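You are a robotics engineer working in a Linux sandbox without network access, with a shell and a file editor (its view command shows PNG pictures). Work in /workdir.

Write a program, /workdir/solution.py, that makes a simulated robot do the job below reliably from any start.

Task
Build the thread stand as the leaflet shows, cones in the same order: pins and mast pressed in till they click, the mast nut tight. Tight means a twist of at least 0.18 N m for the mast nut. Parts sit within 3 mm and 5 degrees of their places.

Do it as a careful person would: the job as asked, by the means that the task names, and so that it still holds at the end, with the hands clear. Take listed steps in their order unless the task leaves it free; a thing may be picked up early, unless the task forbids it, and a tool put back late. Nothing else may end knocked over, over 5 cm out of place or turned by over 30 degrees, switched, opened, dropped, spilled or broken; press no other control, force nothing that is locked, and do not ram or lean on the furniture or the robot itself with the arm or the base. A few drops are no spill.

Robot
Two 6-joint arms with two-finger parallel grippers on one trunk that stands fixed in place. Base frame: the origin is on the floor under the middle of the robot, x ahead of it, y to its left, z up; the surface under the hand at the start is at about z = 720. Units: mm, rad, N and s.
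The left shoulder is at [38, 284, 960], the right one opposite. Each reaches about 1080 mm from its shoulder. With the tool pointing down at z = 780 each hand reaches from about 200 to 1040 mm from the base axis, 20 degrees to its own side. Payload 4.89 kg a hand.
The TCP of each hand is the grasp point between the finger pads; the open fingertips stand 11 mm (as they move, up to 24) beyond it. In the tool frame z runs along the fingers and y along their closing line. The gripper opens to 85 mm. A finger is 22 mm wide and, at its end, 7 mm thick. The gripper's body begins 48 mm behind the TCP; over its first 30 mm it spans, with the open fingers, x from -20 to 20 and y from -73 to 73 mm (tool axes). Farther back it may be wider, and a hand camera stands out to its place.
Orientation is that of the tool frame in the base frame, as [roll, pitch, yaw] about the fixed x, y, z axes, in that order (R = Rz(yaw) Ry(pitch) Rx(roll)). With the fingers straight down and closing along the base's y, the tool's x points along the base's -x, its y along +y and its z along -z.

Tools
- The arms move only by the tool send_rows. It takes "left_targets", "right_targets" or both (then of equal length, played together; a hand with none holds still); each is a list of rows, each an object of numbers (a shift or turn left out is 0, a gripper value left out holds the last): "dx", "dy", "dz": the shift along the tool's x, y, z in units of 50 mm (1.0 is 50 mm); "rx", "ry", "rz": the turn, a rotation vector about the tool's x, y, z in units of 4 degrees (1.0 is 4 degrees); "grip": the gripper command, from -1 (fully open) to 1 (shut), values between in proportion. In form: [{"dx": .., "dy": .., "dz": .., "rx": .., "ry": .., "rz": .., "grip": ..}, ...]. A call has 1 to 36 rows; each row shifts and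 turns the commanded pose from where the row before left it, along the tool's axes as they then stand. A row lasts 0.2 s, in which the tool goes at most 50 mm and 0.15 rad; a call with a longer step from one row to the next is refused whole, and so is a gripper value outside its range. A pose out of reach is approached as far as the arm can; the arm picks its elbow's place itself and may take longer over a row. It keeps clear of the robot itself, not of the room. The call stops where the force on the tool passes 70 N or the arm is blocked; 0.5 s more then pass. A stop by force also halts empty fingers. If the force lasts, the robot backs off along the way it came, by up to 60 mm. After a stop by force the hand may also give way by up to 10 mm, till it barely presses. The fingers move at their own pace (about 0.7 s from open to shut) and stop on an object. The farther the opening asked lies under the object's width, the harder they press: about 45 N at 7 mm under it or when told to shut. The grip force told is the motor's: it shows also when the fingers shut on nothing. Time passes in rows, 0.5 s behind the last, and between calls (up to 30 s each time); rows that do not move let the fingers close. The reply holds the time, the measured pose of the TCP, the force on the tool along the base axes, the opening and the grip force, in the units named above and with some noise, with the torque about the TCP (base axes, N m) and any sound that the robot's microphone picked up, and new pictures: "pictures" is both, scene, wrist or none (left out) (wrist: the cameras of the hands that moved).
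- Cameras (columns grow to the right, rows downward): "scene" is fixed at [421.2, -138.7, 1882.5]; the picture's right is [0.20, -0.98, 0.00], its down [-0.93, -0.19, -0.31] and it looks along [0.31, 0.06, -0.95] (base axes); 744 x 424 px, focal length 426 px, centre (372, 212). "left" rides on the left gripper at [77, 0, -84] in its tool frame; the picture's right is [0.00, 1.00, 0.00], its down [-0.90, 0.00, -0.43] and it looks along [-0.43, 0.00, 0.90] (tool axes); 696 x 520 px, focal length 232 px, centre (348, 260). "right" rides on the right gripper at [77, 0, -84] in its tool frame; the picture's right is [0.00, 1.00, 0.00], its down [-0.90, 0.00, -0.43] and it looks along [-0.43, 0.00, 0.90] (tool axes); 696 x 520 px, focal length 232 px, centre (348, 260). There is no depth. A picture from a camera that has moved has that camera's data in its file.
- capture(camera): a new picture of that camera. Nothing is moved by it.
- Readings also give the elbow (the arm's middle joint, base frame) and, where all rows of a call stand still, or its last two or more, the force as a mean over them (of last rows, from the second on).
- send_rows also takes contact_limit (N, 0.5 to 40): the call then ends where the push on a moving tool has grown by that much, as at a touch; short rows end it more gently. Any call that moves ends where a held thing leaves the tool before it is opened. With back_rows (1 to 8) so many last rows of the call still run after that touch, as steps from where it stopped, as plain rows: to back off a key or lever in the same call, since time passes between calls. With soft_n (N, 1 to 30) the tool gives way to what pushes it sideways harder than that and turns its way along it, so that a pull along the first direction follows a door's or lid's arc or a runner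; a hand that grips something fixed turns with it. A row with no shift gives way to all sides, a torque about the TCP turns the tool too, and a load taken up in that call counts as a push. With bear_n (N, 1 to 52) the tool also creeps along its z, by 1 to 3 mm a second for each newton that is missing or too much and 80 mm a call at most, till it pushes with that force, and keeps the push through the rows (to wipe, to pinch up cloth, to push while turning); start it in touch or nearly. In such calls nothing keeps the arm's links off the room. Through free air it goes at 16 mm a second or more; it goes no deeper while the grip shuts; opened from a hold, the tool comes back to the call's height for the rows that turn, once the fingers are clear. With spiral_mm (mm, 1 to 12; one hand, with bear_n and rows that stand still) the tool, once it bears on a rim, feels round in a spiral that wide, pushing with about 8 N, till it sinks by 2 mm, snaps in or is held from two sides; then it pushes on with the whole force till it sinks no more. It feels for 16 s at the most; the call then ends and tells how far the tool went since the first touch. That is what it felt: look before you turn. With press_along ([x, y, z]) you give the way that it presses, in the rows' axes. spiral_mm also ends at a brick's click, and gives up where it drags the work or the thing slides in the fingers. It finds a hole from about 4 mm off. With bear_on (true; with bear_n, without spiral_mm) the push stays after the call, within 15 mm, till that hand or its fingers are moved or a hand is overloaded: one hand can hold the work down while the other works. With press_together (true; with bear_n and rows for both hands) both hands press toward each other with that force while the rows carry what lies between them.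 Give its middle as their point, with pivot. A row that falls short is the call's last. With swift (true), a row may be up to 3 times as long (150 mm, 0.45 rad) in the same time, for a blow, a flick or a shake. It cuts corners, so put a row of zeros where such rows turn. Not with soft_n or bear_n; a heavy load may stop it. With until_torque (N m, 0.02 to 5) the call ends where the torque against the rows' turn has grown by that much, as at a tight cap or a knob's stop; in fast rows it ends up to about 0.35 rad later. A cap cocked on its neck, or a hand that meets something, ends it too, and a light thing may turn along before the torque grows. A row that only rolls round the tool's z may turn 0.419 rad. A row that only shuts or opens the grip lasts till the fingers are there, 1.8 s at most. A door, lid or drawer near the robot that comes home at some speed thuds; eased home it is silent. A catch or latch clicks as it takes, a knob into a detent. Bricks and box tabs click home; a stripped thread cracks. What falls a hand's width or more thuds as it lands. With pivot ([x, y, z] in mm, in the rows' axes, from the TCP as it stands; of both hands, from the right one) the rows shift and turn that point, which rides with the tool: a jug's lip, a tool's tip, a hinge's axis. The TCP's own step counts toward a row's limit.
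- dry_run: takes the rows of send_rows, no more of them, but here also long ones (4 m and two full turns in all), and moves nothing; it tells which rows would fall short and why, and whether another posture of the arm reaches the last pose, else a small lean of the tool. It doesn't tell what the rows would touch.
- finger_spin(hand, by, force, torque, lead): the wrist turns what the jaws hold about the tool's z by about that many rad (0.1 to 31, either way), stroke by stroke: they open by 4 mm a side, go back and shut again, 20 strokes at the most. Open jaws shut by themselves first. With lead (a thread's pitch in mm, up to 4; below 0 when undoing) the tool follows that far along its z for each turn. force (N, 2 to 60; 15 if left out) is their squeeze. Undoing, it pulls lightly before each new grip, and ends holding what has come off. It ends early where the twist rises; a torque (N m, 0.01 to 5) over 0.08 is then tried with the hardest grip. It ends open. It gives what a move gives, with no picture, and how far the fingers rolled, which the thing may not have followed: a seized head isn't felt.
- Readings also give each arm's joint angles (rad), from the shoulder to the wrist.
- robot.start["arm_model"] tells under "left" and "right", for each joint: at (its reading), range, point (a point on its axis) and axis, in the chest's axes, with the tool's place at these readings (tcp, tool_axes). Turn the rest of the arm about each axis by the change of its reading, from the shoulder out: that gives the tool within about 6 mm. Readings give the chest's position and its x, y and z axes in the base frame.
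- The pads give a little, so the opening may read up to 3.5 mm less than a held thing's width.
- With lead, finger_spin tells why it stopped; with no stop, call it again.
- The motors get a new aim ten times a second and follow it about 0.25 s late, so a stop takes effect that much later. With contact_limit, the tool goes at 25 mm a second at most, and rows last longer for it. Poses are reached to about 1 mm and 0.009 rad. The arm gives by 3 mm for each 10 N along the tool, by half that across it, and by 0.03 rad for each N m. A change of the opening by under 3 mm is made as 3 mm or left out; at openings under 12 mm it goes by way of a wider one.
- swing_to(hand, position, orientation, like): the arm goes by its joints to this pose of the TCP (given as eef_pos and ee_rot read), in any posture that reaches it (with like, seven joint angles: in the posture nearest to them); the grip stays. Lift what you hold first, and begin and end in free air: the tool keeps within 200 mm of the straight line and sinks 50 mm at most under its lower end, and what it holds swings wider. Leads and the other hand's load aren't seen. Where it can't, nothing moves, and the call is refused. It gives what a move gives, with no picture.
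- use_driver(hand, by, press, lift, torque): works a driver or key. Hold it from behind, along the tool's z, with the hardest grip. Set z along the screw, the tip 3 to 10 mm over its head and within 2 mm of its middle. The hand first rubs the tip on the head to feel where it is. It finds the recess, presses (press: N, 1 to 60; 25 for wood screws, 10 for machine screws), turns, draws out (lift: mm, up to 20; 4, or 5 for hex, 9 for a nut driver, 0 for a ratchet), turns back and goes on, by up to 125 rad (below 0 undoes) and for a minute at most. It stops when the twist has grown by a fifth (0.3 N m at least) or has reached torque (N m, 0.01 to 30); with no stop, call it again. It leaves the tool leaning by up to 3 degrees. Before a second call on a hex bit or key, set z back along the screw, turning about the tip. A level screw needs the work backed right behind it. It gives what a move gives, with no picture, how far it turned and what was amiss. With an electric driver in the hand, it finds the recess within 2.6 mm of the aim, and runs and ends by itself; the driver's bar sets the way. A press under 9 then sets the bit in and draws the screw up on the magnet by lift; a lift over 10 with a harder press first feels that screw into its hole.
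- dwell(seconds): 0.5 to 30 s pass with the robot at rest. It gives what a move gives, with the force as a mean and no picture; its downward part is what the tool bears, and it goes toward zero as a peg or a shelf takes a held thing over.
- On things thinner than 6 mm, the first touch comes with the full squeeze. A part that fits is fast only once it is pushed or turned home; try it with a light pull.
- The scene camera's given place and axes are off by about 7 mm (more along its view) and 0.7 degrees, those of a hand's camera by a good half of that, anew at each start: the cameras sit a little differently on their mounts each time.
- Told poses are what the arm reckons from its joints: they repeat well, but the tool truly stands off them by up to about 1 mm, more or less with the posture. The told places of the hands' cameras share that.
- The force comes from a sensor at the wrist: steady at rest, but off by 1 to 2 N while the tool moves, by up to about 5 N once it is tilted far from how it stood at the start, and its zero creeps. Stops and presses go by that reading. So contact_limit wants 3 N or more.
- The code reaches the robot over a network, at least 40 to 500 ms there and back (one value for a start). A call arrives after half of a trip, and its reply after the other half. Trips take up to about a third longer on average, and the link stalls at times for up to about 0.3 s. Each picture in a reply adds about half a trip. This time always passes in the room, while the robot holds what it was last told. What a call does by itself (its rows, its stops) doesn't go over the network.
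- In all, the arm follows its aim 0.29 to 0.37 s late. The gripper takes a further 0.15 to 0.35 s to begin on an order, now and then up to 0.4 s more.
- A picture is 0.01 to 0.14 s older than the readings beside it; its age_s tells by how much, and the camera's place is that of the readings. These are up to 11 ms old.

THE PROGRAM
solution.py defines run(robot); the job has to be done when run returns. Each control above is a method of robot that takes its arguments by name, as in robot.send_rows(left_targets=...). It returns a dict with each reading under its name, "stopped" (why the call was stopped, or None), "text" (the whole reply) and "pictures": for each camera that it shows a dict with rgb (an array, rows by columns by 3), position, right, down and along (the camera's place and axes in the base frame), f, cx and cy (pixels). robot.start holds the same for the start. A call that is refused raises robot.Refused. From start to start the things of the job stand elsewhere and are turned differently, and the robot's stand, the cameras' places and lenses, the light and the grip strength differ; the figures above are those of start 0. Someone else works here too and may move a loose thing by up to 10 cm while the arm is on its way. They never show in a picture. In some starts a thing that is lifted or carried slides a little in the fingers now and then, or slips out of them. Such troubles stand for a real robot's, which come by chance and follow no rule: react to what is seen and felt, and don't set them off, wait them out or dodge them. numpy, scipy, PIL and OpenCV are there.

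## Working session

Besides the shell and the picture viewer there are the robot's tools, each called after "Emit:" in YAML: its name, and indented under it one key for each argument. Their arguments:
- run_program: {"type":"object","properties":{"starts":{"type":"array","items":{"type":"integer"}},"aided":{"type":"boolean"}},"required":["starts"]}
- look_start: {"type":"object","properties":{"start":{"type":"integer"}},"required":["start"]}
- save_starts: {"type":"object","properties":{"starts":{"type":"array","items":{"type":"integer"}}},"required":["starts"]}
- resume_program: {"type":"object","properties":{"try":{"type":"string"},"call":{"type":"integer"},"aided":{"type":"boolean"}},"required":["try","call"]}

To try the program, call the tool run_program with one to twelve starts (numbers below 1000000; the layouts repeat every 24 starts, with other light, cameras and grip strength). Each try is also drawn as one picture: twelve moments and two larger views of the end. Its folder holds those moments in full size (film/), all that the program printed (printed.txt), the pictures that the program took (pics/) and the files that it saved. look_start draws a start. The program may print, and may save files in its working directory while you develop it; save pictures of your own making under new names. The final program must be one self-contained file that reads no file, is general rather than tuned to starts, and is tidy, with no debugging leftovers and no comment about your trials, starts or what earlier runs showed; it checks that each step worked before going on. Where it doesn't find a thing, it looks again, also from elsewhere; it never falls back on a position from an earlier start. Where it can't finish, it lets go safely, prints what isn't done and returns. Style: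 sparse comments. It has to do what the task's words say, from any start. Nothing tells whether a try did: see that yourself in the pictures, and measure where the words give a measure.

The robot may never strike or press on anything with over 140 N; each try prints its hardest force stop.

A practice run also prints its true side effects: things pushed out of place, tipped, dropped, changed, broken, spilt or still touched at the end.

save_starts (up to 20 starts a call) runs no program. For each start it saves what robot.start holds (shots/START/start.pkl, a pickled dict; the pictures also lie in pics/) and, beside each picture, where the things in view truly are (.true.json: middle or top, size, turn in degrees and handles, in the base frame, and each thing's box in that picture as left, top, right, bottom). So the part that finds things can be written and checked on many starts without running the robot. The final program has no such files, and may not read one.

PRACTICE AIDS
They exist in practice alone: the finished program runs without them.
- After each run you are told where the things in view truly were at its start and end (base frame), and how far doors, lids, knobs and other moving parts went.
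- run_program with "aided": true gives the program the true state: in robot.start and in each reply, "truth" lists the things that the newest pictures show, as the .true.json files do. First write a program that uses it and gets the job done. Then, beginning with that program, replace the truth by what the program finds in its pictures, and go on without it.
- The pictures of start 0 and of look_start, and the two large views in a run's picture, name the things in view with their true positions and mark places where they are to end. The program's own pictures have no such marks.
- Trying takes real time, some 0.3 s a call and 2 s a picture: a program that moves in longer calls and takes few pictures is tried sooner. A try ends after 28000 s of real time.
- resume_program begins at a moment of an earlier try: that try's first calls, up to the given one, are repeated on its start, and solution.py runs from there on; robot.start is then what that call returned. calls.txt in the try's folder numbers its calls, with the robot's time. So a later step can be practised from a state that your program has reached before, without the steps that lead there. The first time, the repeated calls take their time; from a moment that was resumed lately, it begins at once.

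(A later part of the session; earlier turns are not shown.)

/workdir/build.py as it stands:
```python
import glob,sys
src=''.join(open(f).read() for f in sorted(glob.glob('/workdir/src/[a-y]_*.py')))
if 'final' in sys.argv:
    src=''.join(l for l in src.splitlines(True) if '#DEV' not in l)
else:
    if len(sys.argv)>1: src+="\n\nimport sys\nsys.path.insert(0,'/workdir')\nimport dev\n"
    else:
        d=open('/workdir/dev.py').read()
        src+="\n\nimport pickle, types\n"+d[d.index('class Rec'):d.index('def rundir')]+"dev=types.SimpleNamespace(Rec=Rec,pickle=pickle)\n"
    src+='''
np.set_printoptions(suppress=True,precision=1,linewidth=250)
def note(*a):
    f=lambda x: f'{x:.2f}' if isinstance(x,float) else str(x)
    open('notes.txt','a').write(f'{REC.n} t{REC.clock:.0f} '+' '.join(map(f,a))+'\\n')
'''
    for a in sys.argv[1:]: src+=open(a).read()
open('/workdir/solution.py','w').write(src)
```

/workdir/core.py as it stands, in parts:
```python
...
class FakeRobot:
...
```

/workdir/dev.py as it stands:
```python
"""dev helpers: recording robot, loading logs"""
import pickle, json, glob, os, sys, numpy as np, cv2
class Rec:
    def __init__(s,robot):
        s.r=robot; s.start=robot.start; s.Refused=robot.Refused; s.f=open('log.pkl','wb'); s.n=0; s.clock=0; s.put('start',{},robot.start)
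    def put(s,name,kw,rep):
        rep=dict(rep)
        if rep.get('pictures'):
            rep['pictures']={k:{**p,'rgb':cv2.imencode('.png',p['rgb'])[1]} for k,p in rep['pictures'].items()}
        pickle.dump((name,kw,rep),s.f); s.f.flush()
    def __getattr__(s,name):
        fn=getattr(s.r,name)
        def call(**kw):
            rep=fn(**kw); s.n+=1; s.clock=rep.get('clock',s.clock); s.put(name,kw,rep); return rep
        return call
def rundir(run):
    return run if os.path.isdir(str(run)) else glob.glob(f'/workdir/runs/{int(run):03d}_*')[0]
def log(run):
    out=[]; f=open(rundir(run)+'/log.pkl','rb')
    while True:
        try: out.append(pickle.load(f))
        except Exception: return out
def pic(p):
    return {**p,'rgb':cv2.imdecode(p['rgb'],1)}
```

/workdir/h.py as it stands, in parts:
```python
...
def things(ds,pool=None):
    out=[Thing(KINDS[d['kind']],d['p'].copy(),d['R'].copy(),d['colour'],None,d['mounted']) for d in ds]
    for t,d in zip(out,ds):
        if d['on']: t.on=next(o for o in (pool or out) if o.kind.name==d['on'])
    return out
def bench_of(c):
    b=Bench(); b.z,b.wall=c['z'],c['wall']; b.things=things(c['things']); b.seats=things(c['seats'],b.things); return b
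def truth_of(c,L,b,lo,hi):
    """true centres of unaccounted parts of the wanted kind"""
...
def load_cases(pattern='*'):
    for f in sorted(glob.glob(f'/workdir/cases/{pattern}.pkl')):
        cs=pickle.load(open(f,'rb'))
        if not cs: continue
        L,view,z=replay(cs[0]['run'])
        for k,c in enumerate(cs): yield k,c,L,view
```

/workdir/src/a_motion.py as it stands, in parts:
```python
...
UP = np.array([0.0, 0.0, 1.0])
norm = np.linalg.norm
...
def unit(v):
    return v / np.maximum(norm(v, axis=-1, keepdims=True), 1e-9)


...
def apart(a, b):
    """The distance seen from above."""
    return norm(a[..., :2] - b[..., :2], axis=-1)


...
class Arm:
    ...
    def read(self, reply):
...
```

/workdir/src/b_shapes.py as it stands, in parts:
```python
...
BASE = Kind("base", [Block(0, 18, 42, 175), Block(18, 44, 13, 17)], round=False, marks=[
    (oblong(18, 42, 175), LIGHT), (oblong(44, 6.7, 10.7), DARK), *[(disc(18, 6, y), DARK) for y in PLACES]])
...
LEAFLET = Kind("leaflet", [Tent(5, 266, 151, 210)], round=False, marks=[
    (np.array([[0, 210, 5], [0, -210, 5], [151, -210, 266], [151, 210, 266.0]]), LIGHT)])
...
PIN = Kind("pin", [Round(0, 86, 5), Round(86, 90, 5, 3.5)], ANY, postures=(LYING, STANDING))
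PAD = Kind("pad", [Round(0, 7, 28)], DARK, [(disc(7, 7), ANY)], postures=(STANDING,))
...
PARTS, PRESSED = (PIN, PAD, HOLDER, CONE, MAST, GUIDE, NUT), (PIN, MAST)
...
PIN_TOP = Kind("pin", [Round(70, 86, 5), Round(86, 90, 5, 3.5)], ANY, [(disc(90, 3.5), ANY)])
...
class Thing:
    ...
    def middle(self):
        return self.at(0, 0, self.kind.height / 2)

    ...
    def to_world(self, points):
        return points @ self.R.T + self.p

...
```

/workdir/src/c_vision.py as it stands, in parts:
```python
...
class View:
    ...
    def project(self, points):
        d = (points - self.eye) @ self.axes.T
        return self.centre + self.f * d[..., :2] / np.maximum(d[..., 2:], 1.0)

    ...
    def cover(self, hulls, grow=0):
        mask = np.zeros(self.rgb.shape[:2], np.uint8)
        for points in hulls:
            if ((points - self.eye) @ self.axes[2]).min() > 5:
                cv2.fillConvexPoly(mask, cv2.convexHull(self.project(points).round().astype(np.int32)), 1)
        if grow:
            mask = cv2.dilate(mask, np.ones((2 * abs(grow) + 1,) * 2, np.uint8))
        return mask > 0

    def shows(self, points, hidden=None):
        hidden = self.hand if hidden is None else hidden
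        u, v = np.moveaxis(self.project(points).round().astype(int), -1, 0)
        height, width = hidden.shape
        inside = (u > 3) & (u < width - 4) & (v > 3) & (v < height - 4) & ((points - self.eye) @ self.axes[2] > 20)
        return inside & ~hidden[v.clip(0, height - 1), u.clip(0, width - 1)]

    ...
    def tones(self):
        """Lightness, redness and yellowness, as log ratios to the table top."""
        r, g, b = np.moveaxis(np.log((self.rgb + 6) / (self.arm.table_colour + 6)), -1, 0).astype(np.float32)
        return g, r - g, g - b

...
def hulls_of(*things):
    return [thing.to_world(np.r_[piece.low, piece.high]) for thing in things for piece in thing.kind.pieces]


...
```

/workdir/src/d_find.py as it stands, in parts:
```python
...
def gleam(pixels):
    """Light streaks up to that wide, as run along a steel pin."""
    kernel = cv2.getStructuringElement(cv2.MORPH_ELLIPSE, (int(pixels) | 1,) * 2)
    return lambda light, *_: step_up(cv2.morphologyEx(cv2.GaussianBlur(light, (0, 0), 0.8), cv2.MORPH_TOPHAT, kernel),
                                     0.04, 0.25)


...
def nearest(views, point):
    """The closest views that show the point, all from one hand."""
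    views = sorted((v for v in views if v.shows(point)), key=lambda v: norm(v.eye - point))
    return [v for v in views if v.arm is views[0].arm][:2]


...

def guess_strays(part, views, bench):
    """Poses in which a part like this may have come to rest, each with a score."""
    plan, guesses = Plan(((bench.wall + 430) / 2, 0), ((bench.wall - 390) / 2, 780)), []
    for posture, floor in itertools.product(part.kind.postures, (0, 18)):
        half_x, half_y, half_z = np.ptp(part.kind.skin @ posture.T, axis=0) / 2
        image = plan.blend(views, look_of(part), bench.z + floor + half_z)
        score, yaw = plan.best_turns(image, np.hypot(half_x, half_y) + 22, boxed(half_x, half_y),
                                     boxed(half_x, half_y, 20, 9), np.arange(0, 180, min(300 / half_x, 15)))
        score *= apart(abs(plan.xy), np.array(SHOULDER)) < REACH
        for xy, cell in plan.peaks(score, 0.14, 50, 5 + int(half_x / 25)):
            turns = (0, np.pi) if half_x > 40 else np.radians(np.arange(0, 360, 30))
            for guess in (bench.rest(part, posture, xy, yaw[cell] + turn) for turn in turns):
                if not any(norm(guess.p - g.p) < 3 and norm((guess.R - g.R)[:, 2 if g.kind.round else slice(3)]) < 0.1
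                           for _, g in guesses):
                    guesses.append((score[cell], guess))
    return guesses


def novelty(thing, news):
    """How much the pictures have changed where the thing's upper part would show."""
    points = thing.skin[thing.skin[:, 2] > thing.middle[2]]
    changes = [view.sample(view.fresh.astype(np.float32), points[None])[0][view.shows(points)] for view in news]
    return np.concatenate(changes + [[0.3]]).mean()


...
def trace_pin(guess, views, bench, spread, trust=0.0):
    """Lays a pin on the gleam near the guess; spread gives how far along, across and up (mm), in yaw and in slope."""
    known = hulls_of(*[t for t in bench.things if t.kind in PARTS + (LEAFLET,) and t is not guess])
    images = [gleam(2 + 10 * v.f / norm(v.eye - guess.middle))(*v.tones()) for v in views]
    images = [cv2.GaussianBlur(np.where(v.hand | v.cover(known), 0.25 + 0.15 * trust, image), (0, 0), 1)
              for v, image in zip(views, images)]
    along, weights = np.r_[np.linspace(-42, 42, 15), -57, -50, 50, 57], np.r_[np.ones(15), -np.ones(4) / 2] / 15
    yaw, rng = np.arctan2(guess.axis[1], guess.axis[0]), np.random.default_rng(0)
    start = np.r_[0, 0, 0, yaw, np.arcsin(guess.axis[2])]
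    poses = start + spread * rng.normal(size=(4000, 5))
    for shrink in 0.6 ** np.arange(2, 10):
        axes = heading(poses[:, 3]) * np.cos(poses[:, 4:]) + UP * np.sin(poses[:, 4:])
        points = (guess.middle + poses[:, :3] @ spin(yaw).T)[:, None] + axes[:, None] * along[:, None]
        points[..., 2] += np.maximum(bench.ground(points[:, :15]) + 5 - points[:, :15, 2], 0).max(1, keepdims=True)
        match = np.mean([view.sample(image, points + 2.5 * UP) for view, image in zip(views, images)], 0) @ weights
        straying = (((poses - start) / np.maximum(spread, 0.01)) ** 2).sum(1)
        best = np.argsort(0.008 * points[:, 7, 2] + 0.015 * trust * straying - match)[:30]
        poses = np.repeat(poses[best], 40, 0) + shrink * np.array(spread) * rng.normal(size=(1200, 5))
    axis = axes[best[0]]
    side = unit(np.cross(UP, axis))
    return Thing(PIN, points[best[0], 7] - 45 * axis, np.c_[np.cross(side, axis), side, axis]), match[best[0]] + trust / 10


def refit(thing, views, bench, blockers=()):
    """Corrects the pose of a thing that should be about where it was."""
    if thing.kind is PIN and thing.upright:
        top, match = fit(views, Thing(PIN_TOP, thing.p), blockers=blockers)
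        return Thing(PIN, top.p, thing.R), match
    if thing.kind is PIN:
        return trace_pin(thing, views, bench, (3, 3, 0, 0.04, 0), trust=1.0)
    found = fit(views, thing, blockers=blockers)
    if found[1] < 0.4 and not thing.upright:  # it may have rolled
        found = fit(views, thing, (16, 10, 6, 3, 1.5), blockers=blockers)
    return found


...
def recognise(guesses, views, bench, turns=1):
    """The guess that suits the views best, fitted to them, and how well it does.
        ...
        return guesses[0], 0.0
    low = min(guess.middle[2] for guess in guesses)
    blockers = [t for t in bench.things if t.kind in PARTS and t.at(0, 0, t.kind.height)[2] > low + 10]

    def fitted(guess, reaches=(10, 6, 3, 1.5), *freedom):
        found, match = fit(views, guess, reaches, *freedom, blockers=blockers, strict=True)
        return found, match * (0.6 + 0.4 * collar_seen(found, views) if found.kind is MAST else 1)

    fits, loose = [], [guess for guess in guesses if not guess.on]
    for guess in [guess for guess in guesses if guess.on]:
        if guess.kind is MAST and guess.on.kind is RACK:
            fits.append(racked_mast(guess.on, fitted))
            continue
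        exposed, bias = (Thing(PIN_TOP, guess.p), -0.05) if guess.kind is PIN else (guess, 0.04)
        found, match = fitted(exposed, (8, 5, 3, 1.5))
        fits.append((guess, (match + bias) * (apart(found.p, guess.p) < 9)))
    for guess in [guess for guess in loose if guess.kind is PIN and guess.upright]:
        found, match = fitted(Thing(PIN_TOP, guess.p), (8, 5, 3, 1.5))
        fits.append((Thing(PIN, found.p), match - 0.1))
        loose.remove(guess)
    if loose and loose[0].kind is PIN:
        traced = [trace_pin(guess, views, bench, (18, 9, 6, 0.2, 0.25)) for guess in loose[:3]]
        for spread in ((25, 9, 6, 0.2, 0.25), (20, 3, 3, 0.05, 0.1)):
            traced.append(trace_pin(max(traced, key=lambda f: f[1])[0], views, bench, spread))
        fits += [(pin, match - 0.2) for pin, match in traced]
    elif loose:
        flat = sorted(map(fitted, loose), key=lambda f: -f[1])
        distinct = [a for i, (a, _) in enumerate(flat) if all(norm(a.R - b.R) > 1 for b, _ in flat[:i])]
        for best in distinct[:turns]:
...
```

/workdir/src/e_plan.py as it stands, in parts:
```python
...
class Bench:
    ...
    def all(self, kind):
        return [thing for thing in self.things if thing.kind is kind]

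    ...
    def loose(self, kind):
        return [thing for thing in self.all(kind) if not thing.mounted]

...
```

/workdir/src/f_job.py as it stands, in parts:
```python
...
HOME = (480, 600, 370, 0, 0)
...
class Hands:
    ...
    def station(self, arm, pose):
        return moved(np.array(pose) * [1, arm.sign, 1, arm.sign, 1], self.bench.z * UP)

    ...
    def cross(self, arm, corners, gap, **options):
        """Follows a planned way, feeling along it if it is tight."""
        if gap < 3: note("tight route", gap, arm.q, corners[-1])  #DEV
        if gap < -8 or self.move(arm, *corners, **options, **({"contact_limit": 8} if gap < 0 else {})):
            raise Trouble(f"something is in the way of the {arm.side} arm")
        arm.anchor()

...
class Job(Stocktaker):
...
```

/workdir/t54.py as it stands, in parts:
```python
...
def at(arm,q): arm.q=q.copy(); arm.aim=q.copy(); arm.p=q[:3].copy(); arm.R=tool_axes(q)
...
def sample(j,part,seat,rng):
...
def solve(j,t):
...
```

```bash
cd /workdir && for i in $(seq 56); do pgrep -f rp.py >/dev/null || break; sleep 10; done; cat rp1.log rp2.log
```

```text
032_start192 ended Done() 808 809
032_start192 15 cases
032_start200 ended Done() 802 803
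032_start200 14 cases
032_start202 ended Done() 784 785
032_start202 10 cases
032_start194 ended Done() 687 688
032_start194 13 cases
```

```bash
cd /workdir && export OMP_NUM_THREADS=1 && (python t56.py 032_start192 0 1; python t56.py 032_start200 0) > e1.log 2>&1 & cd /workdir && export OMP_NUM_THREADS=1 && python t56.py 032_start202 4 5 > e2.log 2>&1;  python t56.py 032_start194 0 1 >> e2.log 2>&1; wait; cat e1.log e2.log
```

```text
032_start192 0 leads [([872.0, -323.0, 765.0], 1.66), ([929.0, -341.0, 771.0], 1.03), ([965.0, -380.0, 805.0], 0.85), ([918.0, -299.0, 765.0], 0.32)]
   rec [ 872. -323.  765.] [0.0, 0.0, 1.0] 0.32
   rec [ 949. -343.  805.] [0.0, 0.0, 1.0] 0.24
   rec [ 959. -382.  805.] [0.0, 0.0, 1.0] 0.18
    10 s
032_start192 1 leads [([929.0, -341.0, 771.0], 1.68), ([415.0, 479.0, 765.0], 0.89), ([682.0, -96.0, 729.0], 0.79), ([1038.0, -552.0, 725.0], 0.77)]
   rec [ 929. -341.  771.] [0.0, 0.0, 1.0] 0.95
   ADOPT [ 929. -341.  771.] [[1.0, -0.03, 0.0], [0.03, 1.0, 0.0], [0.0, 0.0, 1.0]]
    9 s
032_start200 0 leads [([850.0, -367.0, 805.0], 1.58), ([763.0, -402.0, 769.0], 1.19), ([832.0, -411.0, 769.0], 0.68), ([814.0, -369.0, 769.0], 0.47)]
   rec [ 875. -371.  805.] [0.0, 0.0, 1.0] 0.09
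   rec [ 794. -405.  729.] [-0.99, 0.16, -0.0] 0.36
   rec [ 822. -410.  729.] [0.01, 1.0, 0.0] 0.07
    16 s
032_start202 4 leads [([730.0, -180.0, 743.0], 1.53), ([753.0, -87.0, 798.0], 1.38), ([1115.0, -618.0, 765.0], 0.61), ([746.0, -134.0, 771.0], 0.52)]
   rec [ 732. -180.  743.] [0.69, -0.72, -0.0] 0.7
   ADOPT [ 732. -180.  743.] [[-0.0, 0.72, 0.69], [0.0, 0.69, -0.72], [-1.0, -0.0, -0.0]]
    18 s
032_start202 5 leads [([531.0, 21.0, 765.0], 1.42), ([575.0, 83.0, 765.0], 1.22), ([519.0, 40.0, 725.0], 1.19), ([521.0, 84.0, 765.0], 0.91)]
   rec [519.  40. 725.] [-0.17, 0.98, -0.0] 0.62
   ADOPT [519.  40. 725.] [[0.0, -0.98, -0.17], [-0.0, -0.17, 0.98], [-1.0, 0.0, -0.0]]
    14 s
032_start194 0 leads [([923.0, -319.0, 805.0], 1.3), ([790.0, -214.0, 783.0], 1.19), ([824.0, -282.0, 769.0], 0.88), ([885.0, -245.0, 765.0], 0.58)]
   rec [ 959. -289.  754.] [0.07, 1.0, -0.02] 0.12
   rec [ 808. -209.  769.] [0.0, 0.0, 1.0] -0.02
   rec [ 822. -280.  769.] [0.0, 0.0, 1.0] -0.03
    11 s
032_start194 1 leads [([808.0, -247.0, 740.0], 1.92), ([866.0, -255.0, 723.0], 0.36)]
   rec [ 809. -247.  742.] [-0.04, -0.49, 0.87] 0.46
   ADOPT [ 809. -247.  742.] [[1.0, -0.04, -0.04], [0.01, 0.87, -0.49], [0.06, 0.49, 0.87]]
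    4 s
```

```bash
cd /workdir && export OMP_NUM_THREADS=1 && cat > t78.py <<'EOF'
from h import *
import sys
cv2.setNumThreads(1)
for pat,ks in (('032_start192',[0]),('032_start202',[0,1,5,6]),('032_start200',[0]),('032_start194',[0])):
  for k,c,L,view in load_cases(pat):
    if k not in ks: continue
    b=bench_of(c); stock=things(c['stock']); wanted=[s for s in b.seats if s.kind is PIN][0]
    views=[view(i) for i in c['views']]; earlier=[view(i) for i in c['earlier']]
    known=[t for t in b.things if t.kind in PARTS+(LEAFLET,)]
    gone=[t for t in stock if t.kind in PARTS and not any(q.kind is t.kind and norm(q.p-t.p)<4 for q in known)]
    news=[v.news(o,gone,known) for v,o in itertools.zip_longest(views,earlier)]
    G=guess_strays(wanted,news,b)
    print(pat,k,truth_of(c,L,b,c['views'][0],c['n']))
    for s,g in G:
        if g.upright:
            pts=g.to_world(np.outer(np.arange(5,90,8),UP))
            ch=np.array([np.where(v.shows(pts),v.sample(v.fresh.astype(np.float32),pts[None])[0],np.nan) for v in news])
            print('   ',g.middle.round(),round(float(s),2),round(novelty(g,news),2),np.round(np.nanmean(ch),2),np.isfinite(ch).sum(),round(recognise([g],nearest(views,g.middle),b)[1],2))
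EOF
python t78.py 2>&1 | grep -v Warn
```

```text
032_start192 0 [(array([ 872., -323.,  765.]), 0)]
    [ 872. -324.  765.] 0.55 0.61 0.83 81 0.56
    [ 962. -330.  765.] 0.28 0.1 0.29 38 0.12
    [ 960. -382.  805.] 0.18 0.01 0.1 21 0.34
    [ 952. -342.  805.] 0.23 0.0 0.12 30 0.05
032_start202 0 [(array([ 865., -160.,  725.]), 90)]
    [ 888. -170.  765.] 0.3 0.13 0.22 40 0.29
    [ 902. -266.  805.] 0.27 0.53 0.94 31 -0.1
    [ 928. -424.  765.] 0.22 0.07 0.13 29 0.15
    [ 462. -728.  765.] 0.15 0.02 0.05 11 -0.03
    [ 890. -164.  765.] 0.36 0.21 0.17 34 0.28
    [ 902. -236.  805.] 0.32 0.81 0.86 37 0.19
    [ 908. -286.  805.] 0.19 0.94 0.72 17 0.14
032_start202 1 [(array([ 838., -112.,  725.]), 90)]
    [ 888. -354.  805.] 0.28 0.36 0.71 44 0.13
    [756.  66. 783.] 0.28 0.07 0.22 68 -0.1
    [ 898. -284.  805.] 0.25 0.57 0.85 52 0.11
    [850. -96. 765.] 0.22 0.14 0.22 60 -0.1
    [ 904. -160.  765.] 0.19 0.07 0.1 39 -0.05
    [ 908. -146.  765.] 0.3 0.15 0.21 21 -0.1
    [ 892. -290.  805.] 0.22 0.57 0.84 61 0.23
    [1092. -596.  765.] 0.21 0.09 0.12 9 0.18
032_start202 5 []
    [576.  78. 765.] 0.54 0.08 0.16 17 0.34
    [528.  18. 765.] 0.5 0.34 0.59 54 0.32
    [ 750. -198.  783.] 0.47 0.1 0.47 52 -0.1
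    [526.  68. 765.] 0.34 0.21 0.44 59 0.22
    [ 712. -158.  783.] 0.32 0.16 0.47 96 0.06
    [528.  28. 765.] 0.48 0.42 0.57 54 0.25
    [524.  82. 765.] 0.3 0.18 0.34 57 0.3
    [584.  72. 765.] 0.28 0.08 0.12 16 -0.01
    [ 700. -142.  765.] 0.25 0.31 0.48 96 -0.02
032_start202 6 [(array([728., -14., 783.]), 0)]
    [730. -12. 783.] 0.69 0.66 0.92 123 0.41
    [ 586. -734.  765.] 0.29 0.1 0.12 17 -0.08
    [ 588. -676.  765.] 0.24 0.11 0.05 21 0.06
    [ 588. -626.  765.] 0.21 0.06 0.04 26 -0.02
    [ 590. -524.  765.] 0.2 0.04 0.06 34 -0.07
    [ 594. -768.  765.] 0.3 0.16 0.1 20 0.03
    [ 596. -710.  765.] 0.29 0.14 0.1 21 -0.1
    [1090. -592.  765.] 0.25 0.13 0.17 6 0.06
    [ 596. -658.  765.] 0.24 0.13 0.08 26 -0.01
032_start200 0 [(array([ 794., -406.,  731.]), 90)]
    [ 770. -404.  769.] 0.7 0.11 0.42 19 0.3
    [ 826. -414.  769.] 0.31 0.12 0.28 65 0.18
    [ 874. -368.  805.] 0.3 0.33 0.68 53 0.11
    [1080. -548.  765.] 0.24 0.08 0.05 8 0.04
    [ 812. -366.  769.] 0.17 0.28 0.44 55 0.04
    [ 760. -402.  769.] 0.48 0.27 0.6 46 0.28
    [ 792. -338.  783.] 0.4 0.14 0.26 22 -0.03
    [1082. -544.  765.] 0.33 0.11 0.08 8 0.06
    [ 850. -368.  805.] 0.27 0.6 0.49 49 0.52
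032_start194 0 [(array([ 841., -254.,  729.]), 84)]
    [ 806. -208.  769.] 0.6 0.38 0.47 30 0.09
    [ 924. -318.  805.] 0.28 0.41 0.82 44 0.34
    [ 826. -282.  769.] 0.26 0.44 0.64 92 0.31
    [ 962. -282.  765.] 0.16 0.06 0.26 47 0.1
    [ 854. -232.  765.] 0.16 0.4 0.44 94 0.17
    [ 792. -216.  783.] 0.38 0.35 0.39 42 0.29
    [ 822. -282.  769.] 0.23 0.46 0.72 92 0.3
    [ 926. -304.  805.] 0.19 0.48 0.89 45 0.21
    [572.   2. 765.] 0.18 0.08 0.07 63 -0.1
    [ 892. -252.  765.] 0.17 0.39 0.23 91 0.12
```

```bash
cd /workdir && export OMP_NUM_THREADS=1 && python - <<'EOF'
p='src/d_find.py'; s=open(p).read()
def rep(a,b):
    global s
    assert s.count(a)==1,a
    s=s.replace(a,b)
rep("""    for guess in [guess for guess in loose if guess.kind is PIN and guess.upright]:
        found, match = fitted(Thing(PIN_TOP, guess.p), (8, 5, 3, 1.5))
        fits.append((Thing(PIN, found.p), match - 0.1))
        loose.remove(guess)
""","")
rep("""    fits, loose = [], [guess for guess in guesses if not guess.on]
    for guess in [guess for guess in guesses if guess.on]:
""","""    fits, loose = [], [guess for guess in guesses if not (guess.on or standing_pin(guess))]
    for guess in [guess for guess in guesses if guess not in loose]:
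""")
rep("""        fits.append((guess, (match + bias) * (apart(found.p, guess.p) < 9)))
""","""        fits.append((guess if guess.on else Thing(PIN, found.p), (match + bias) * (apart(found.p, guess.p) < 9)))
""")
rep("    if thing.kind is PIN and thing.upright:\n","    if standing_pin(thing):\n")
rep("""                    guesses.append((score[cell], guess))
    return guesses
""","""                    guesses.append((score[cell], guess))
    return [(score, g) for score, g in guesses if not standing_pin(g) or score * novelty(g, views) > 0.27]
""")
rep("""def guess_strays(""",'''def standing_pin(thing):
    return thing.kind is PIN and thing.upright


def guess_strays(''')
open(p,'w').write(s)
EOF
(python t56.py 032_start192 0; python t56.py 032_start200 0; python t56.py 031_start186 1) > e1.log 2>&1 & cd /workdir && export OMP_NUM_THREADS=1 && python t56.py 032_start202 0 1 5 6 > e2.log 2>&1;  python t56.py 032_start194 0 >> e2.log 2>&1; wait; cat e1.log e2.log
```

```text
032_start192 0 leads [([872.0, -323.0, 765.0], 1.76), ([929.0, -341.0, 771.0], 1.03), ([918.0, -299.0, 765.0], 0.32), ([798.0, -215.0, 771.0], 0.02)]
   rec [ 872. -323.  765.] [0.0, 0.0, 1.0] 0.37
   ADOPT [ 872. -323.  765.] [[1.0, 0.0, 0.0], [0.0, 1.0, 0.0], [0.0, 0.0, 1.0]]
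    11 s
032_start200 0 leads [([879.0, -357.0, 771.0], 0.81), ([781.0, -403.0, 729.0], 0.76), ([794.0, -368.0, 729.0], 0.33), ([811.0, -422.0, 729.0], 0.21)]
   rec [ 919. -430.  747.] [-0.03, 1.0, -0.03] 0.06
   rec [ 794. -405.  729.] [-0.99, 0.16, -0.0] 0.36
   rec [ 815. -328.  729.] [0.64, 0.77, -0.0] 0.01
    14 s
031_start186 1 leads [([1007.0, 3.0, 725.0], 0.77), ([1027.0, 186.0, 765.0], 0.76), ([1027.0, -161.0, 725.0], 0.73), ([1115.0, -415.0, 725.0], 0.7)]
   rec [990. -57. 725.] [0.18, -0.98, -0.0] 0.12
   rec [1027.  186.  765.] [0.0, 0.0, 1.0] -0.0
   rec [1032. -149.  725.] [-1.0, -0.01, 0.0] 0.03
    11 s
032_start202 0 leads [([863.0, -157.0, 725.0], 1.42), ([899.0, -253.0, 771.0], 0.79), ([866.0, -124.0, 725.0], 0.33), ([746.0, -134.0, 771.0], 0.08)]
   rec [ 865. -160.  725.] [0.61, -0.79, 0.01] 0.47
   ADOPT [ 865. -160.  725.] [[0.01, 0.79, 0.61], [-0.01, 0.61, -0.79], [-1.0, -0.0, 0.01]]
    12 s
032_start202 1 leads [([820.0, -95.0, 758.0], 1.57), ([837.0, -111.0, 725.0], 1.22), ([896.0, -298.0, 771.0], 0.99), ([893.0, -343.0, 771.0], 0.94)]
   rec [ 840. -111.  725.] [-0.47, 0.88, -0.0] 0.53
   ADOPT [ 840. -111.  725.] [[0.0, -0.88, -0.47], [-0.0, -0.47, 0.88], [-1.0, 0.0, -0.0]]
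    9 s
032_start202 5 leads [([520.0, 43.0, 725.0], 1.37), ([647.0, -155.0, 735.0], 0.79), ([636.0, -103.0, 738.0], 0.42), ([896.0, -298.0, 771.0], 0.4)]
   rec [519.  40. 725.] [-0.17, 0.99, -0.0] 0.62
   ADOPT [519.  40. 725.] [[0.0, -0.99, -0.17], [-0.0, -0.17, 0.99], [-1.0, 0.0, -0.0]]
    11 s
032_start202 6 leads [([728.0, -14.0, 783.0], 1.61), ([894.0, -343.0, 771.0], 0.18), ([891.0, -388.0, 771.0], 0.13), ([896.0, -298.0, 771.0], 0.06)]
   rec [728. -13. 783.] [0.0, 0.0, 1.0] 0.61
   ADOPT [728. -13. 783.] [[1.0, 0.0, 0.0], [0.0, 1.0, 0.0], [0.0, 0.0, 1.0]]
    11 s
032_start194 0 leads [([975.0, -245.0, 726.0], 0.87), ([787.0, -219.0, 729.0], 0.7), ([804.0, -208.0, 729.0], 0.46), ([708.0, -315.0, 729.0], 0.17)]
   rec [ 928. -305.  771.] [0.0, 0.0, 1.0] 0.07
   rec [ 851. -258.  728.] [0.92, -0.38, -0.05] 0.2
   rec [ 851. -258.  728.] [-0.92, 0.38, 0.05] 0.2
    14 s
```

```bash
cd /workdir && export OMP_NUM_THREADS=1 && python - <<'EOF'
def rep(a,b):
    global s
    assert s.count(a)==1,a
    s=s.replace(a,b)
p='src/c_vision.py'; s=open(p).read()
rep("""            if ((points - self.eye) @ self.axes[2]).min() > 5:
                cv2.fillConvexPoly(mask, cv2.convexHull(self.project(points).round().astype(np.int32)), 1)
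""","""            depth = (points - self.eye) @ self.axes[2:].T - 10
            front = depth[:, 0] > 0
            if front.any():
                a, b = points[front], points[~front, None]
                cuts = a + (b - a) * depth[front] / (depth[front] - depth[~front, None])  # where it passes the lens
                pixels = self.project(np.r_[a, cuts.reshape(-1, 3)])
                cv2.fillConvexPoly(mask, cv2.convexHull(pixels.round().astype(np.int32)), 1)
""")
open(p,'w').write(s)
p='src/d_find.py'; s=open(p).read()
old=s[s.index("    known = hulls_of(*[t for t in bench.things if t.kind in PARTS + (LEAFLET,) and t is not guess])"):s.index("    along, weights = np.r_[np.linspace(-42")]
rep(old,"""    parts, images = hulls_of(*[t for t in bench.things if t.kind in PARTS and t is not guess]), []
    for view in views:
        image = gleam(2 + 10 * view.f / norm(view.eye - guess.middle))(*view.tones())
        image[view.hand | view.cover(hulls_of(*bench.all(LEAFLET)))] = 0.4 * trust
        image[view.cover(parts)] = 0.25 + 0.15 * trust
        images.append(cv2.GaussianBlur(image, (0, 0), 1))
""")
open(p,'w').write(s)
EOF
(python t56.py 032_start192 0; python t56.py 032_start200 0; python t56.py 031_start186 0 1 2) > e1.log 2>&1 & cd /workdir && export OMP_NUM_THREADS=1 && python t56.py 032_start202 0 1 5 6 > e2.log 2>&1;  python t56.py 032_start194 0 >> e2.log 2>&1; wait; cat e1.log e2.log
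```

```text
032_start192 0 leads [([872.0, -323.0, 765.0], 1.76), ([929.0, -341.0, 771.0], 1.03), ([922.0, -296.0, 765.0], 0.32), ([798.0, -215.0, 771.0], 0.02)]
   rec [ 872. -323.  765.] [0.0, 0.0, 1.0] 0.37
   ADOPT [ 872. -323.  765.] [[1.0, 0.0, 0.0], [0.0, 1.0, 0.0], [0.0, 0.0, 1.0]]
    10 s
032_start200 0 leads [([879.0, -357.0, 771.0], 0.81), ([781.0, -403.0, 729.0], 0.76), ([794.0, -368.0, 729.0], 0.33), ([811.0, -422.0, 729.0], 0.21)]
   rec [ 907. -320.  765.] [-0.01, -1.0, 0.0] 0.08
   rec [ 794. -405.  729.] [-0.99, 0.16, -0.0] 0.36
   rec [ 807. -325.  729.] [0.15, 0.99, -0.0] -0.02
    20 s
031_start186 0 leads [([937.0, -217.0, 771.0], 0.8), ([982.0, -51.0, 725.0], 0.48), ([504.0, 10.0, 725.0], -0.07), ([796.0, 205.0, 771.0], -0.13)]
   rec [ 979. -286.  737.] [-0.01, -0.97, -0.25] 0.09
   rec [983. -48. 725.] [-0.01, -1.0, -0.0] 0.26
   rec [504.  10. 725.] [0.26, 0.97, 0.0] -0.11
    12 s
031_start186 1 leads [([1027.0, 186.0, 765.0], 0.76), ([982.0, -63.0, 725.0], 0.75), ([438.0, -688.0, 765.0], 0.67), ([1072.0, 466.0, 765.0], 0.63)]
   rec [1027.  186.  765.] [0.0, 0.0, 1.0] -0.0
   rec [982. -57. 725.] [-0.02, -1.0, 0.0] 0.24
   rec [ 440. -676.  765.] [0.0, 0.0, 1.0] 0.0
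    10 s
031_start186 2 leads [([937.0, -217.0, 771.0], 0.81), ([982.0, -57.0, 725.0], 0.48), ([508.0, 11.0, 725.0], -0.07), ([796.0, 15.0, 771.0], -0.12)]
   rec [ 979. -293.  726.] [-0.03, 1.0, -0.02] 0.07
   rec [982. -40. 725.] [-0.01, -1.0, 0.0] 0.24
   rec [508.  11. 725.] [0.1, -0.99, 0.0] -0.11
    10 s
032_start202 0 leads [([863.0, -157.0, 725.0], 1.42), ([899.0, -253.0, 771.0], 0.79), ([866.0, -124.0, 725.0], 0.33), ([746.0, -134.0, 771.0], 0.08)]
   rec [ 865. -160.  725.] [0.61, -0.79, 0.01] 0.47
   ADOPT [ 865. -160.  725.] [[0.01, 0.79, 0.61], [-0.01, 0.61, -0.79], [-1.0, -0.0, 0.01]]
    9 s
032_start202 1 leads [([820.0, -95.0, 758.0], 1.57), ([837.0, -111.0, 725.0], 1.22), ([896.0, -298.0, 771.0], 0.99), ([893.0, -343.0, 771.0], 0.94)]
   rec [ 840. -111.  725.] [-0.47, 0.88, -0.0] 0.53
   ADOPT [ 840. -111.  725.] [[0.0, -0.88, -0.47], [-0.0, -0.47, 0.88], [-1.0, 0.0, -0.0]]
    11 s
032_start202 5 leads [([520.0, 43.0, 725.0], 1.37), ([647.0, -155.0, 735.0], 0.79), ([636.0, -103.0, 738.0], 0.42), ([896.0, -298.0, 771.0], 0.4)]
   rec [519.  40. 725.] [-0.17, 0.99, -0.0] 0.62
   ADOPT [519.  40. 725.] [[0.0, -0.99, -0.17], [-0.0, -0.17, 0.99], [-1.0, 0.0, -0.0]]
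    9 s
032_start202 6 leads [([728.0, -14.0, 783.0], 1.61), ([894.0, -343.0, 771.0], 0.18), ([891.0, -388.0, 771.0], 0.13), ([896.0, -298.0, 771.0], 0.06)]
   rec [728. -13. 783.] [0.0, 0.0, 1.0] 0.61
   ADOPT [728. -13. 783.] [[1.0, 0.0, 0.0], [0.0, 1.0, 0.0], [0.0, 0.0, 1.0]]
    9 s
032_start194 0 leads [([968.0, -243.0, 740.0], 0.92), ([787.0, -219.0, 729.0], 0.7), ([804.0, -208.0, 729.0], 0.46), ([708.0, -315.0, 729.0], 0.17)]
   rec [ 928. -305.  771.] [0.0, 0.0, 1.0] 0.07
   rec [ 851. -258.  728.] [0.92, -0.38, -0.05] 0.2
   rec [ 851. -258.  728.] [-0.92, 0.38, 0.05] 0.2
    13 s
```

```bash
cd /workdir && cat t72.py
```

```text
# planner sweep over pins that have rolled up against something. argv: n [layouts]
import t54
from t54 import *
_sample=t54.sample
def sample(j,part,seat,rng):
    b=j.bench
    def free(t):
        sk=t.skin+UP*.3
        return sk[:,0].max()<b.wall and min(o.distance(sk).min() for o in b.things)>0
    for _ in range(300):
        t=_sample(j,part,seat,rng)
        if t.p[2]>b.z+6 or abs(t.axis[2])>.02 or not free(t): continue
        d=unit(np.cross(UP,t.axis))*rng.choice([-1,1]); far=rng.uniform(20,200)
        for s in range(int(far)):
            if not free(t.shifted(d)): break
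            t=t.shifted(d)
        else: continue
        if rng.uniform()<.7:
            sk=t.skin; c=sk[np.min([o.distance(sk+UP*.3) for o in b.things],0).argmin()]*[1,1,0]
            sg=np.sign(np.cross(t.middle-c,d)[2])
            for s in range(60):
                R=spin(sg*.015); n=t.carried(c-R@c-d*.04,R)
                if not free(n): break
                t=n
        if abs(t.middle[1])<620 and t.middle[0]>420: return t
t54.sample=sample
def one(a):
    j,t=make(*a); t0=time.time()
    if t is None: return f'{a} none'
    near=[str(o) for o in j.bench.things if o.distance(t.skin).min()<12]
    d=f'{a} at {t.middle[:2].round()} ax{t.axis[:2].round(2)} {near}'
    return f'{d} -> {solve(j,t)} {time.time()-t0:.0f}s'
if __name__=='__main__':
    if os.environ.get('CASES'): jobs=eval(os.environ['CASES'])
    else: jobs=[(i,'pin',s) for i in ([int(a) for a in sys.argv[2:]] or range(24)) for s in range(int(sys.argv[1]))]
    with Pool(2) as p:
        for l in p.imap(one,jobs): print(l,flush=True)
```

```bash
cd /workdir && export OMP_NUM_THREADS=1 && cat > t79.py <<'EOF'
# planner on logged cases with the pin given: (run, case, middle, axis, extra pads)
from t54 import *
import h
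def lying(m,ax):
    ax=unit(np.array(ax,float)); side=unit(np.cross(UP,ax)) if abs(ax[2])<.99 else np.array([0,1.,0])
    return Thing(PIN,np.array(m,float)-45*ax,np.c_[np.cross(side,ax),side,ax])
C=[('032_start200',0,(794,-405,729),(-.99,.16,0),None),('032_start194',0,(843,-255,729),(.92,-.38,-.08),((809,-247,742),(-.04,-.49,.87))),
   ('032_start192',0,(872,-323,765),(0,0,1),None),('032_start202',6,(728,-13,783),(0,0,1),None),('031_start186',0,(982,-57,725),(0,1,0),None)]
def one(a):
    run,case,m,ax,pad=a
    for k,c,L,view in h.load_cases(run):
        if k!=case: continue
        j=Job(FakeRobot(L[0][2])); b=j.bench=h.bench_of(c); j.base=b.one(BASE); j.views=[view(i) for i in c['earlier']]
        for arm in j.arms: arm.table=720; arm.jaws=lambda w:None; at(arm,j.station(arm,HOME))
        j.stock=[1]
        if pad:
            t=lying(*pad); b.things.append(Thing(PAD,np.array(pad[0])-3.5*t.axis,t.R))
        t0=time.time(); return f'{run} {solve(j,lying(m,ax))} {time.time()-t0:.0f}s'
if __name__=='__main__':
    with Pool(2) as p:
        for l in p.imap(one,C): print(l,flush=True)
EOF
timeout 550 python t79.py
```

```text
032_start200 ok17 2s
032_start194 aside(pi 4) ok3 37s
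032_start192 ok0 2s
032_start202 ok0 2s
031_start186 aside(ho 1) shove60 aside(pi 4) shove60 ok3 79s
```

```bash
cd /workdir && export OMP_NUM_THREADS=1 && awk '($1>=231 && $1<=244)||($1>=380 && $1<=393)||($1>=292 && $1<=305)' runs/032_start196/notes.txt | cut -c1-150 | grep -v stock; python - <<'EOF'
import dev,numpy as np
L=dev.log('/workdir/runs/032_start196')
for i in list(range(236,246))+list(range(385,395)):
    n,kw,r=L[i]
    print(i,n,np.round(r.get('right_eef_pos',[0]),1),np.round(r.get('left_eef_pos',[0]),1),r.get('right_grip_width'),r.get('right_ft_force'),[(t['centre'],t.get('turn'),t.get('tilt')) for t in r.get('truth',[]) if 'pin' in t['name'] and t['centre'][2]<750])
EOF
```

```text
231 t529 recognised pad [966.2 -97.4 723.9] [0.0, 0.0, 1.0] 0.77 2.22 False
231 t529 ==== pin 5.82 1.87 left [ 844.  -168.3  747.2   -0.7    0.7] [793.9  62.  798.6  -1.9  -0.9]
236 t545 locate pin [1.9 0.8 0. ] 2.66 0.75
238 t548 locate pin [ 4.2 -4.5  0. ] -1.79 0.63
240 t554 reach pin left [ 849.7 -172.5  747.2   -0.7    0.7] [0.1 0.3 3.9] True [0.7 0.8 2.1]
242 t557 grasp pin 0.00 30.70 [0.8 0.6 6.7]
244 t561 TROUBLE the fingers did not close on the pin
292 t671 recognised pin [ 869.5 -183.9  725.4] [-0.86, 0.52, 0.0] 0.78 1.07 False
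292 t671 ==== pin 6.94 2.06 right [ 849.8 -168.4  748.     2.4   -0.6] [ 785.8 -124.1  796.7    0.6    1. ]
296 t680 locate pin [-0.6  1.2  0. ] -0.25 0.77
298 t684 locate pin [-0.6  0.4  0. ] 0.08 0.90
300 t689 reach pin right [ 848.7 -166.7  748.     2.4   -0.6] [-1.5 -0.2  0.9] False [-1.7  1.5  3.6]
302 t692 grasp pin 10.40 41.20 [-3.  -2.   2.9]
305 t699 locate base [-1.2  0.5  0. ] 0.15 0.83
380 t860 recognised pin [900.9 -95.4 725.4] [-0.47, 0.88, -0.0] 0.78 1.32 False
380 t860 ==== pin 1.10 2.63 left [890.  -75.1 748.3  -1.1   0.4] [792.1 -21.1 794.4   2.   -1.2]
385 t875 locate pin [-0.8  2.2  0. ] 0.35 0.93
387 t878 locate pin [-0.4  0.3  0. ] -0.71 0.86
389 t884 reach pin left [889.  -72.5 748.3  -1.1   0.4] [0.3 0.3 0.3] False [0.9 0.2 0.3]
391 t886 grasp pin 0.00 30.00 [0.8 0.4 0.6]
393 t890 TROUBLE the fingers did not close on the pin
236 capture [0] [0] None None [([865.0, -188.0, 725.0], None, 90)]
237 send_rows [ 485.2 -599.9 1102.1] [ 843.2 -169.   816.6] 85.2 [0.3, 0.0, 0.3] [([865.0, -188.0, 725.0], None, 90)]
238 capture [0] [0] None None [([865.0, -188.0, 725.0], None, 90)]
239 send_rows [ 485.2 -599.9 1102.1] [ 849.9 -172.6  802.3] 85.2 [0.1, -0.2, 0.1] [([865.0, -188.0, 725.0], None, 90)]
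240 send_rows [ 485.1 -599.9 1102.1] [ 849.8 -172.2  751.1] 85.2 [0.2, 0.1, 0.3] [([865.0, -188.0, 725.0], None, 90)]
241 send_rows [ 485.  -599.9 1102.3] [ 850.3 -172.   754.6] 85.2 [0.0, 0.1, 0.2] [([868.0, -185.0, 725.0], None, 90)]
242 dwell [ 485.  -599.9 1102.3] [ 850.3 -172.   754.6] 85.2 [-0.1, -0.1, 0.2] [([868.0, -185.0, 725.0], None, 90)]
243 send_rows [ 485.2 -599.9 1102.1] [ 850.3 -171.9  754.8] 85.2 [0.1, -0.1, 0.2] [([868.0, -185.0, 725.0], None, 90)]
244 send_rows [ 485.2 -599.9 1102.1] [ 849.2 -171.9  820.4] 85.2 [-0.4, -0.3, 0.4] [([868.0, -185.0, 725.0], None, 90)]
245 send_rows [ 485.7 -599.6 1102.1] [ 640.8  430.3 1060.9] 85.2 [0.3, -0.3, 0.1] [([868.0, -185.0, 725.0], None, 90)]
385 capture [0] [0] None None [([899.0, -94.0, 725.0], None, 90)]
386 send_rows [ 480.7 -596.6 1098.6] [890.3 -74.2 818.6] 85.2 [0.2, -0.2, -0.3] [([899.0, -94.0, 725.0], None, 90)]
387 capture [0] [0] None None [([899.0, -94.0, 725.0], None, 90)]
388 send_rows [ 480.7 -596.6 1098.6] [889.4 -72.2 803.5] 85.2 [0.0, -0.7, -0.4] [([899.0, -94.0, 725.0], None, 90)]
389 send_rows [ 480.8 -596.6 1098.6] [889.3 -72.2 748.6] 85.2 [0.1, -0.6, 0.0] [([887.0, -9.0, 725.0], None, 90)]
390 send_rows [ 480.7 -596.6 1098.6] [889.1 -72.2 748.5] 85.2 [0.3, -0.8, -0.6] [([887.0, -9.0, 725.0], None, 90)]
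391 dwell [ 480.7 -596.6 1098.6] [889.1 -72.2 748.5] 85.2 [0.4, -0.5, 0.2] [([887.0, -9.0, 725.0], None, 90)]
392 send_rows [ 480.7 -596.6 1098.6] [889.1 -72.2 748.5] 85.2 [0.4, -0.2, 0.0] [([887.0, -9.0, 725.0], None, 90)]
393 send_rows [ 480.8 -596.5 1098.6] [889.2 -72.1 818.3] 85.2 [0.2, -0.4, 0.2] [([887.0, -9.0, 725.0], None, 90)]
394 send_rows [ 480.6 -596.8 1098.5] [ 640.4  429.8 1060.9] 85.2 [0.7, -0.7, -0.6] [([887.0, -9.0, 725.0], None, 90)]
```

```bash
cd /workdir && export OMP_NUM_THREADS=1 && (KIND=pin timeout 560 python t32.py '020*' > e1.log 2>&1 &) ; KIND=pin timeout 560 python t32.py '024*' > e2.log 2>&1; sleep 20; cat e1.log e2.log | sed -e 's/leads.* rec/rec/' | cut -c1-90; python build.py final; awk 'length>120' solution.py
```

```text
100 0  pin [90] rec 0.68@1 t90 ADOPT@1.4 15s
102 0  pin [90] rec 0.43@194 t0 ADOPT@194.0 11s
102 1  pin [90] rec 0.76@1 t90 ADOPT@1.2 9s
102 2  pin [90] rec 0.76@1 t90 ADOPT@1.2 11s
102 3  pin [90] rec 0.89@50 t0 ADOPT@50.4 9s
102 6  pin [90] rec 0.73@2 t91 ADOPT@1.9 12s
103 0  pin [0] rec 0.61@1 t0 ADOPT@0.8 7s
108 0  pin [90] rec 0.65@3 t90 ADOPT@2.7 12s
112 0  pin [0] rec 0.51@2 t0 ADOPT@2.0 8s
117 0  pin [72] rec 0.39@3 t73 ADOPT@3.1 8s
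117 1  pin [90] rec 0.72@2 t90 ADOPT@1.9 10s
117 6  pin [90] rec 0.47@284 t0 9s
t99 0  pin [90] rec 0.73@0 t90 ADOPT@0.4 10s
120 0  pin [90] rec 0.67@1 t89 ADOPT@1.2 16s
120 2  pin [0] rec 0.60@1 t0 ADOPT@1.5 13s
120 4  pin [90, 0] rec 0.75@2 t90 ADOPT@2.2 14s
122 1  pin [90] rec 0.74@1 t90 ADOPT@0.6 11s
122 2  pin [90] rec 0.69@1 t89 ADOPT@0.7 11s
124 0  pin [90] rec 0.56@1 t90 ADOPT@1.3 13s
128 0  pin [90] rec 0.58@2 t90 ADOPT@1.6 10s
130 0  pin [90] rec 0.60@1 t89 ADOPT@1.4 9s
130 1  pin [90] rec 0.64@3 t90 ADOPT@3.0 11s
130 2  pin [90] rec 0.66@1 t90 ADOPT@0.8 9s
    return Thing(PIN, points[best[0], 7] - 45 * axis, np.c_[np.cross(side, axis), side, axis]), match[best[0]] + trust / 10
```

```bash
cd /workdir && export OMP_NUM_THREADS=1 && python - <<'EOF'
p='src/d_find.py'; s=open(p).read()
a="""    return Thing(PIN, points[best[0], 7] - 45 * axis, np.c_[np.cross(side, axis), side, axis]), match[best[0]] + trust / 10
"""
if a in s:
    s=s.replace(a,"""    pin = Thing(PIN, points[best[0], 7] - 45 * axis, np.c_[np.cross(side, axis), side, axis])
    return pin, match[best[0]] + trust / 10
""")
    open(p,'w').write(s)
EOF
pgrep -af t32; python build.py final && python lint.py && tail -12 solution.py && python -c "
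import solution; print('imports ok')" && rm -rf old11 && cp -r src old11 && cp solution.py final_old11.py.txt
```

```text
long [] 2077
[]
                    self.get_rid(arm)
                self.park(arm)
            except (Trouble, self.robot.Refused) as trouble:
                print(f"The {arm.side} hand could not withdraw: {trouble}.")


def run(robot):
    job = Job(robot)
    trouble = job.build()
    job.let_go()
    if job.bench.seats:
        print(f"Not finished: {trouble}. Still to mount: {', '.join(map(str, job.bench.seats))}.")
imports ok
```

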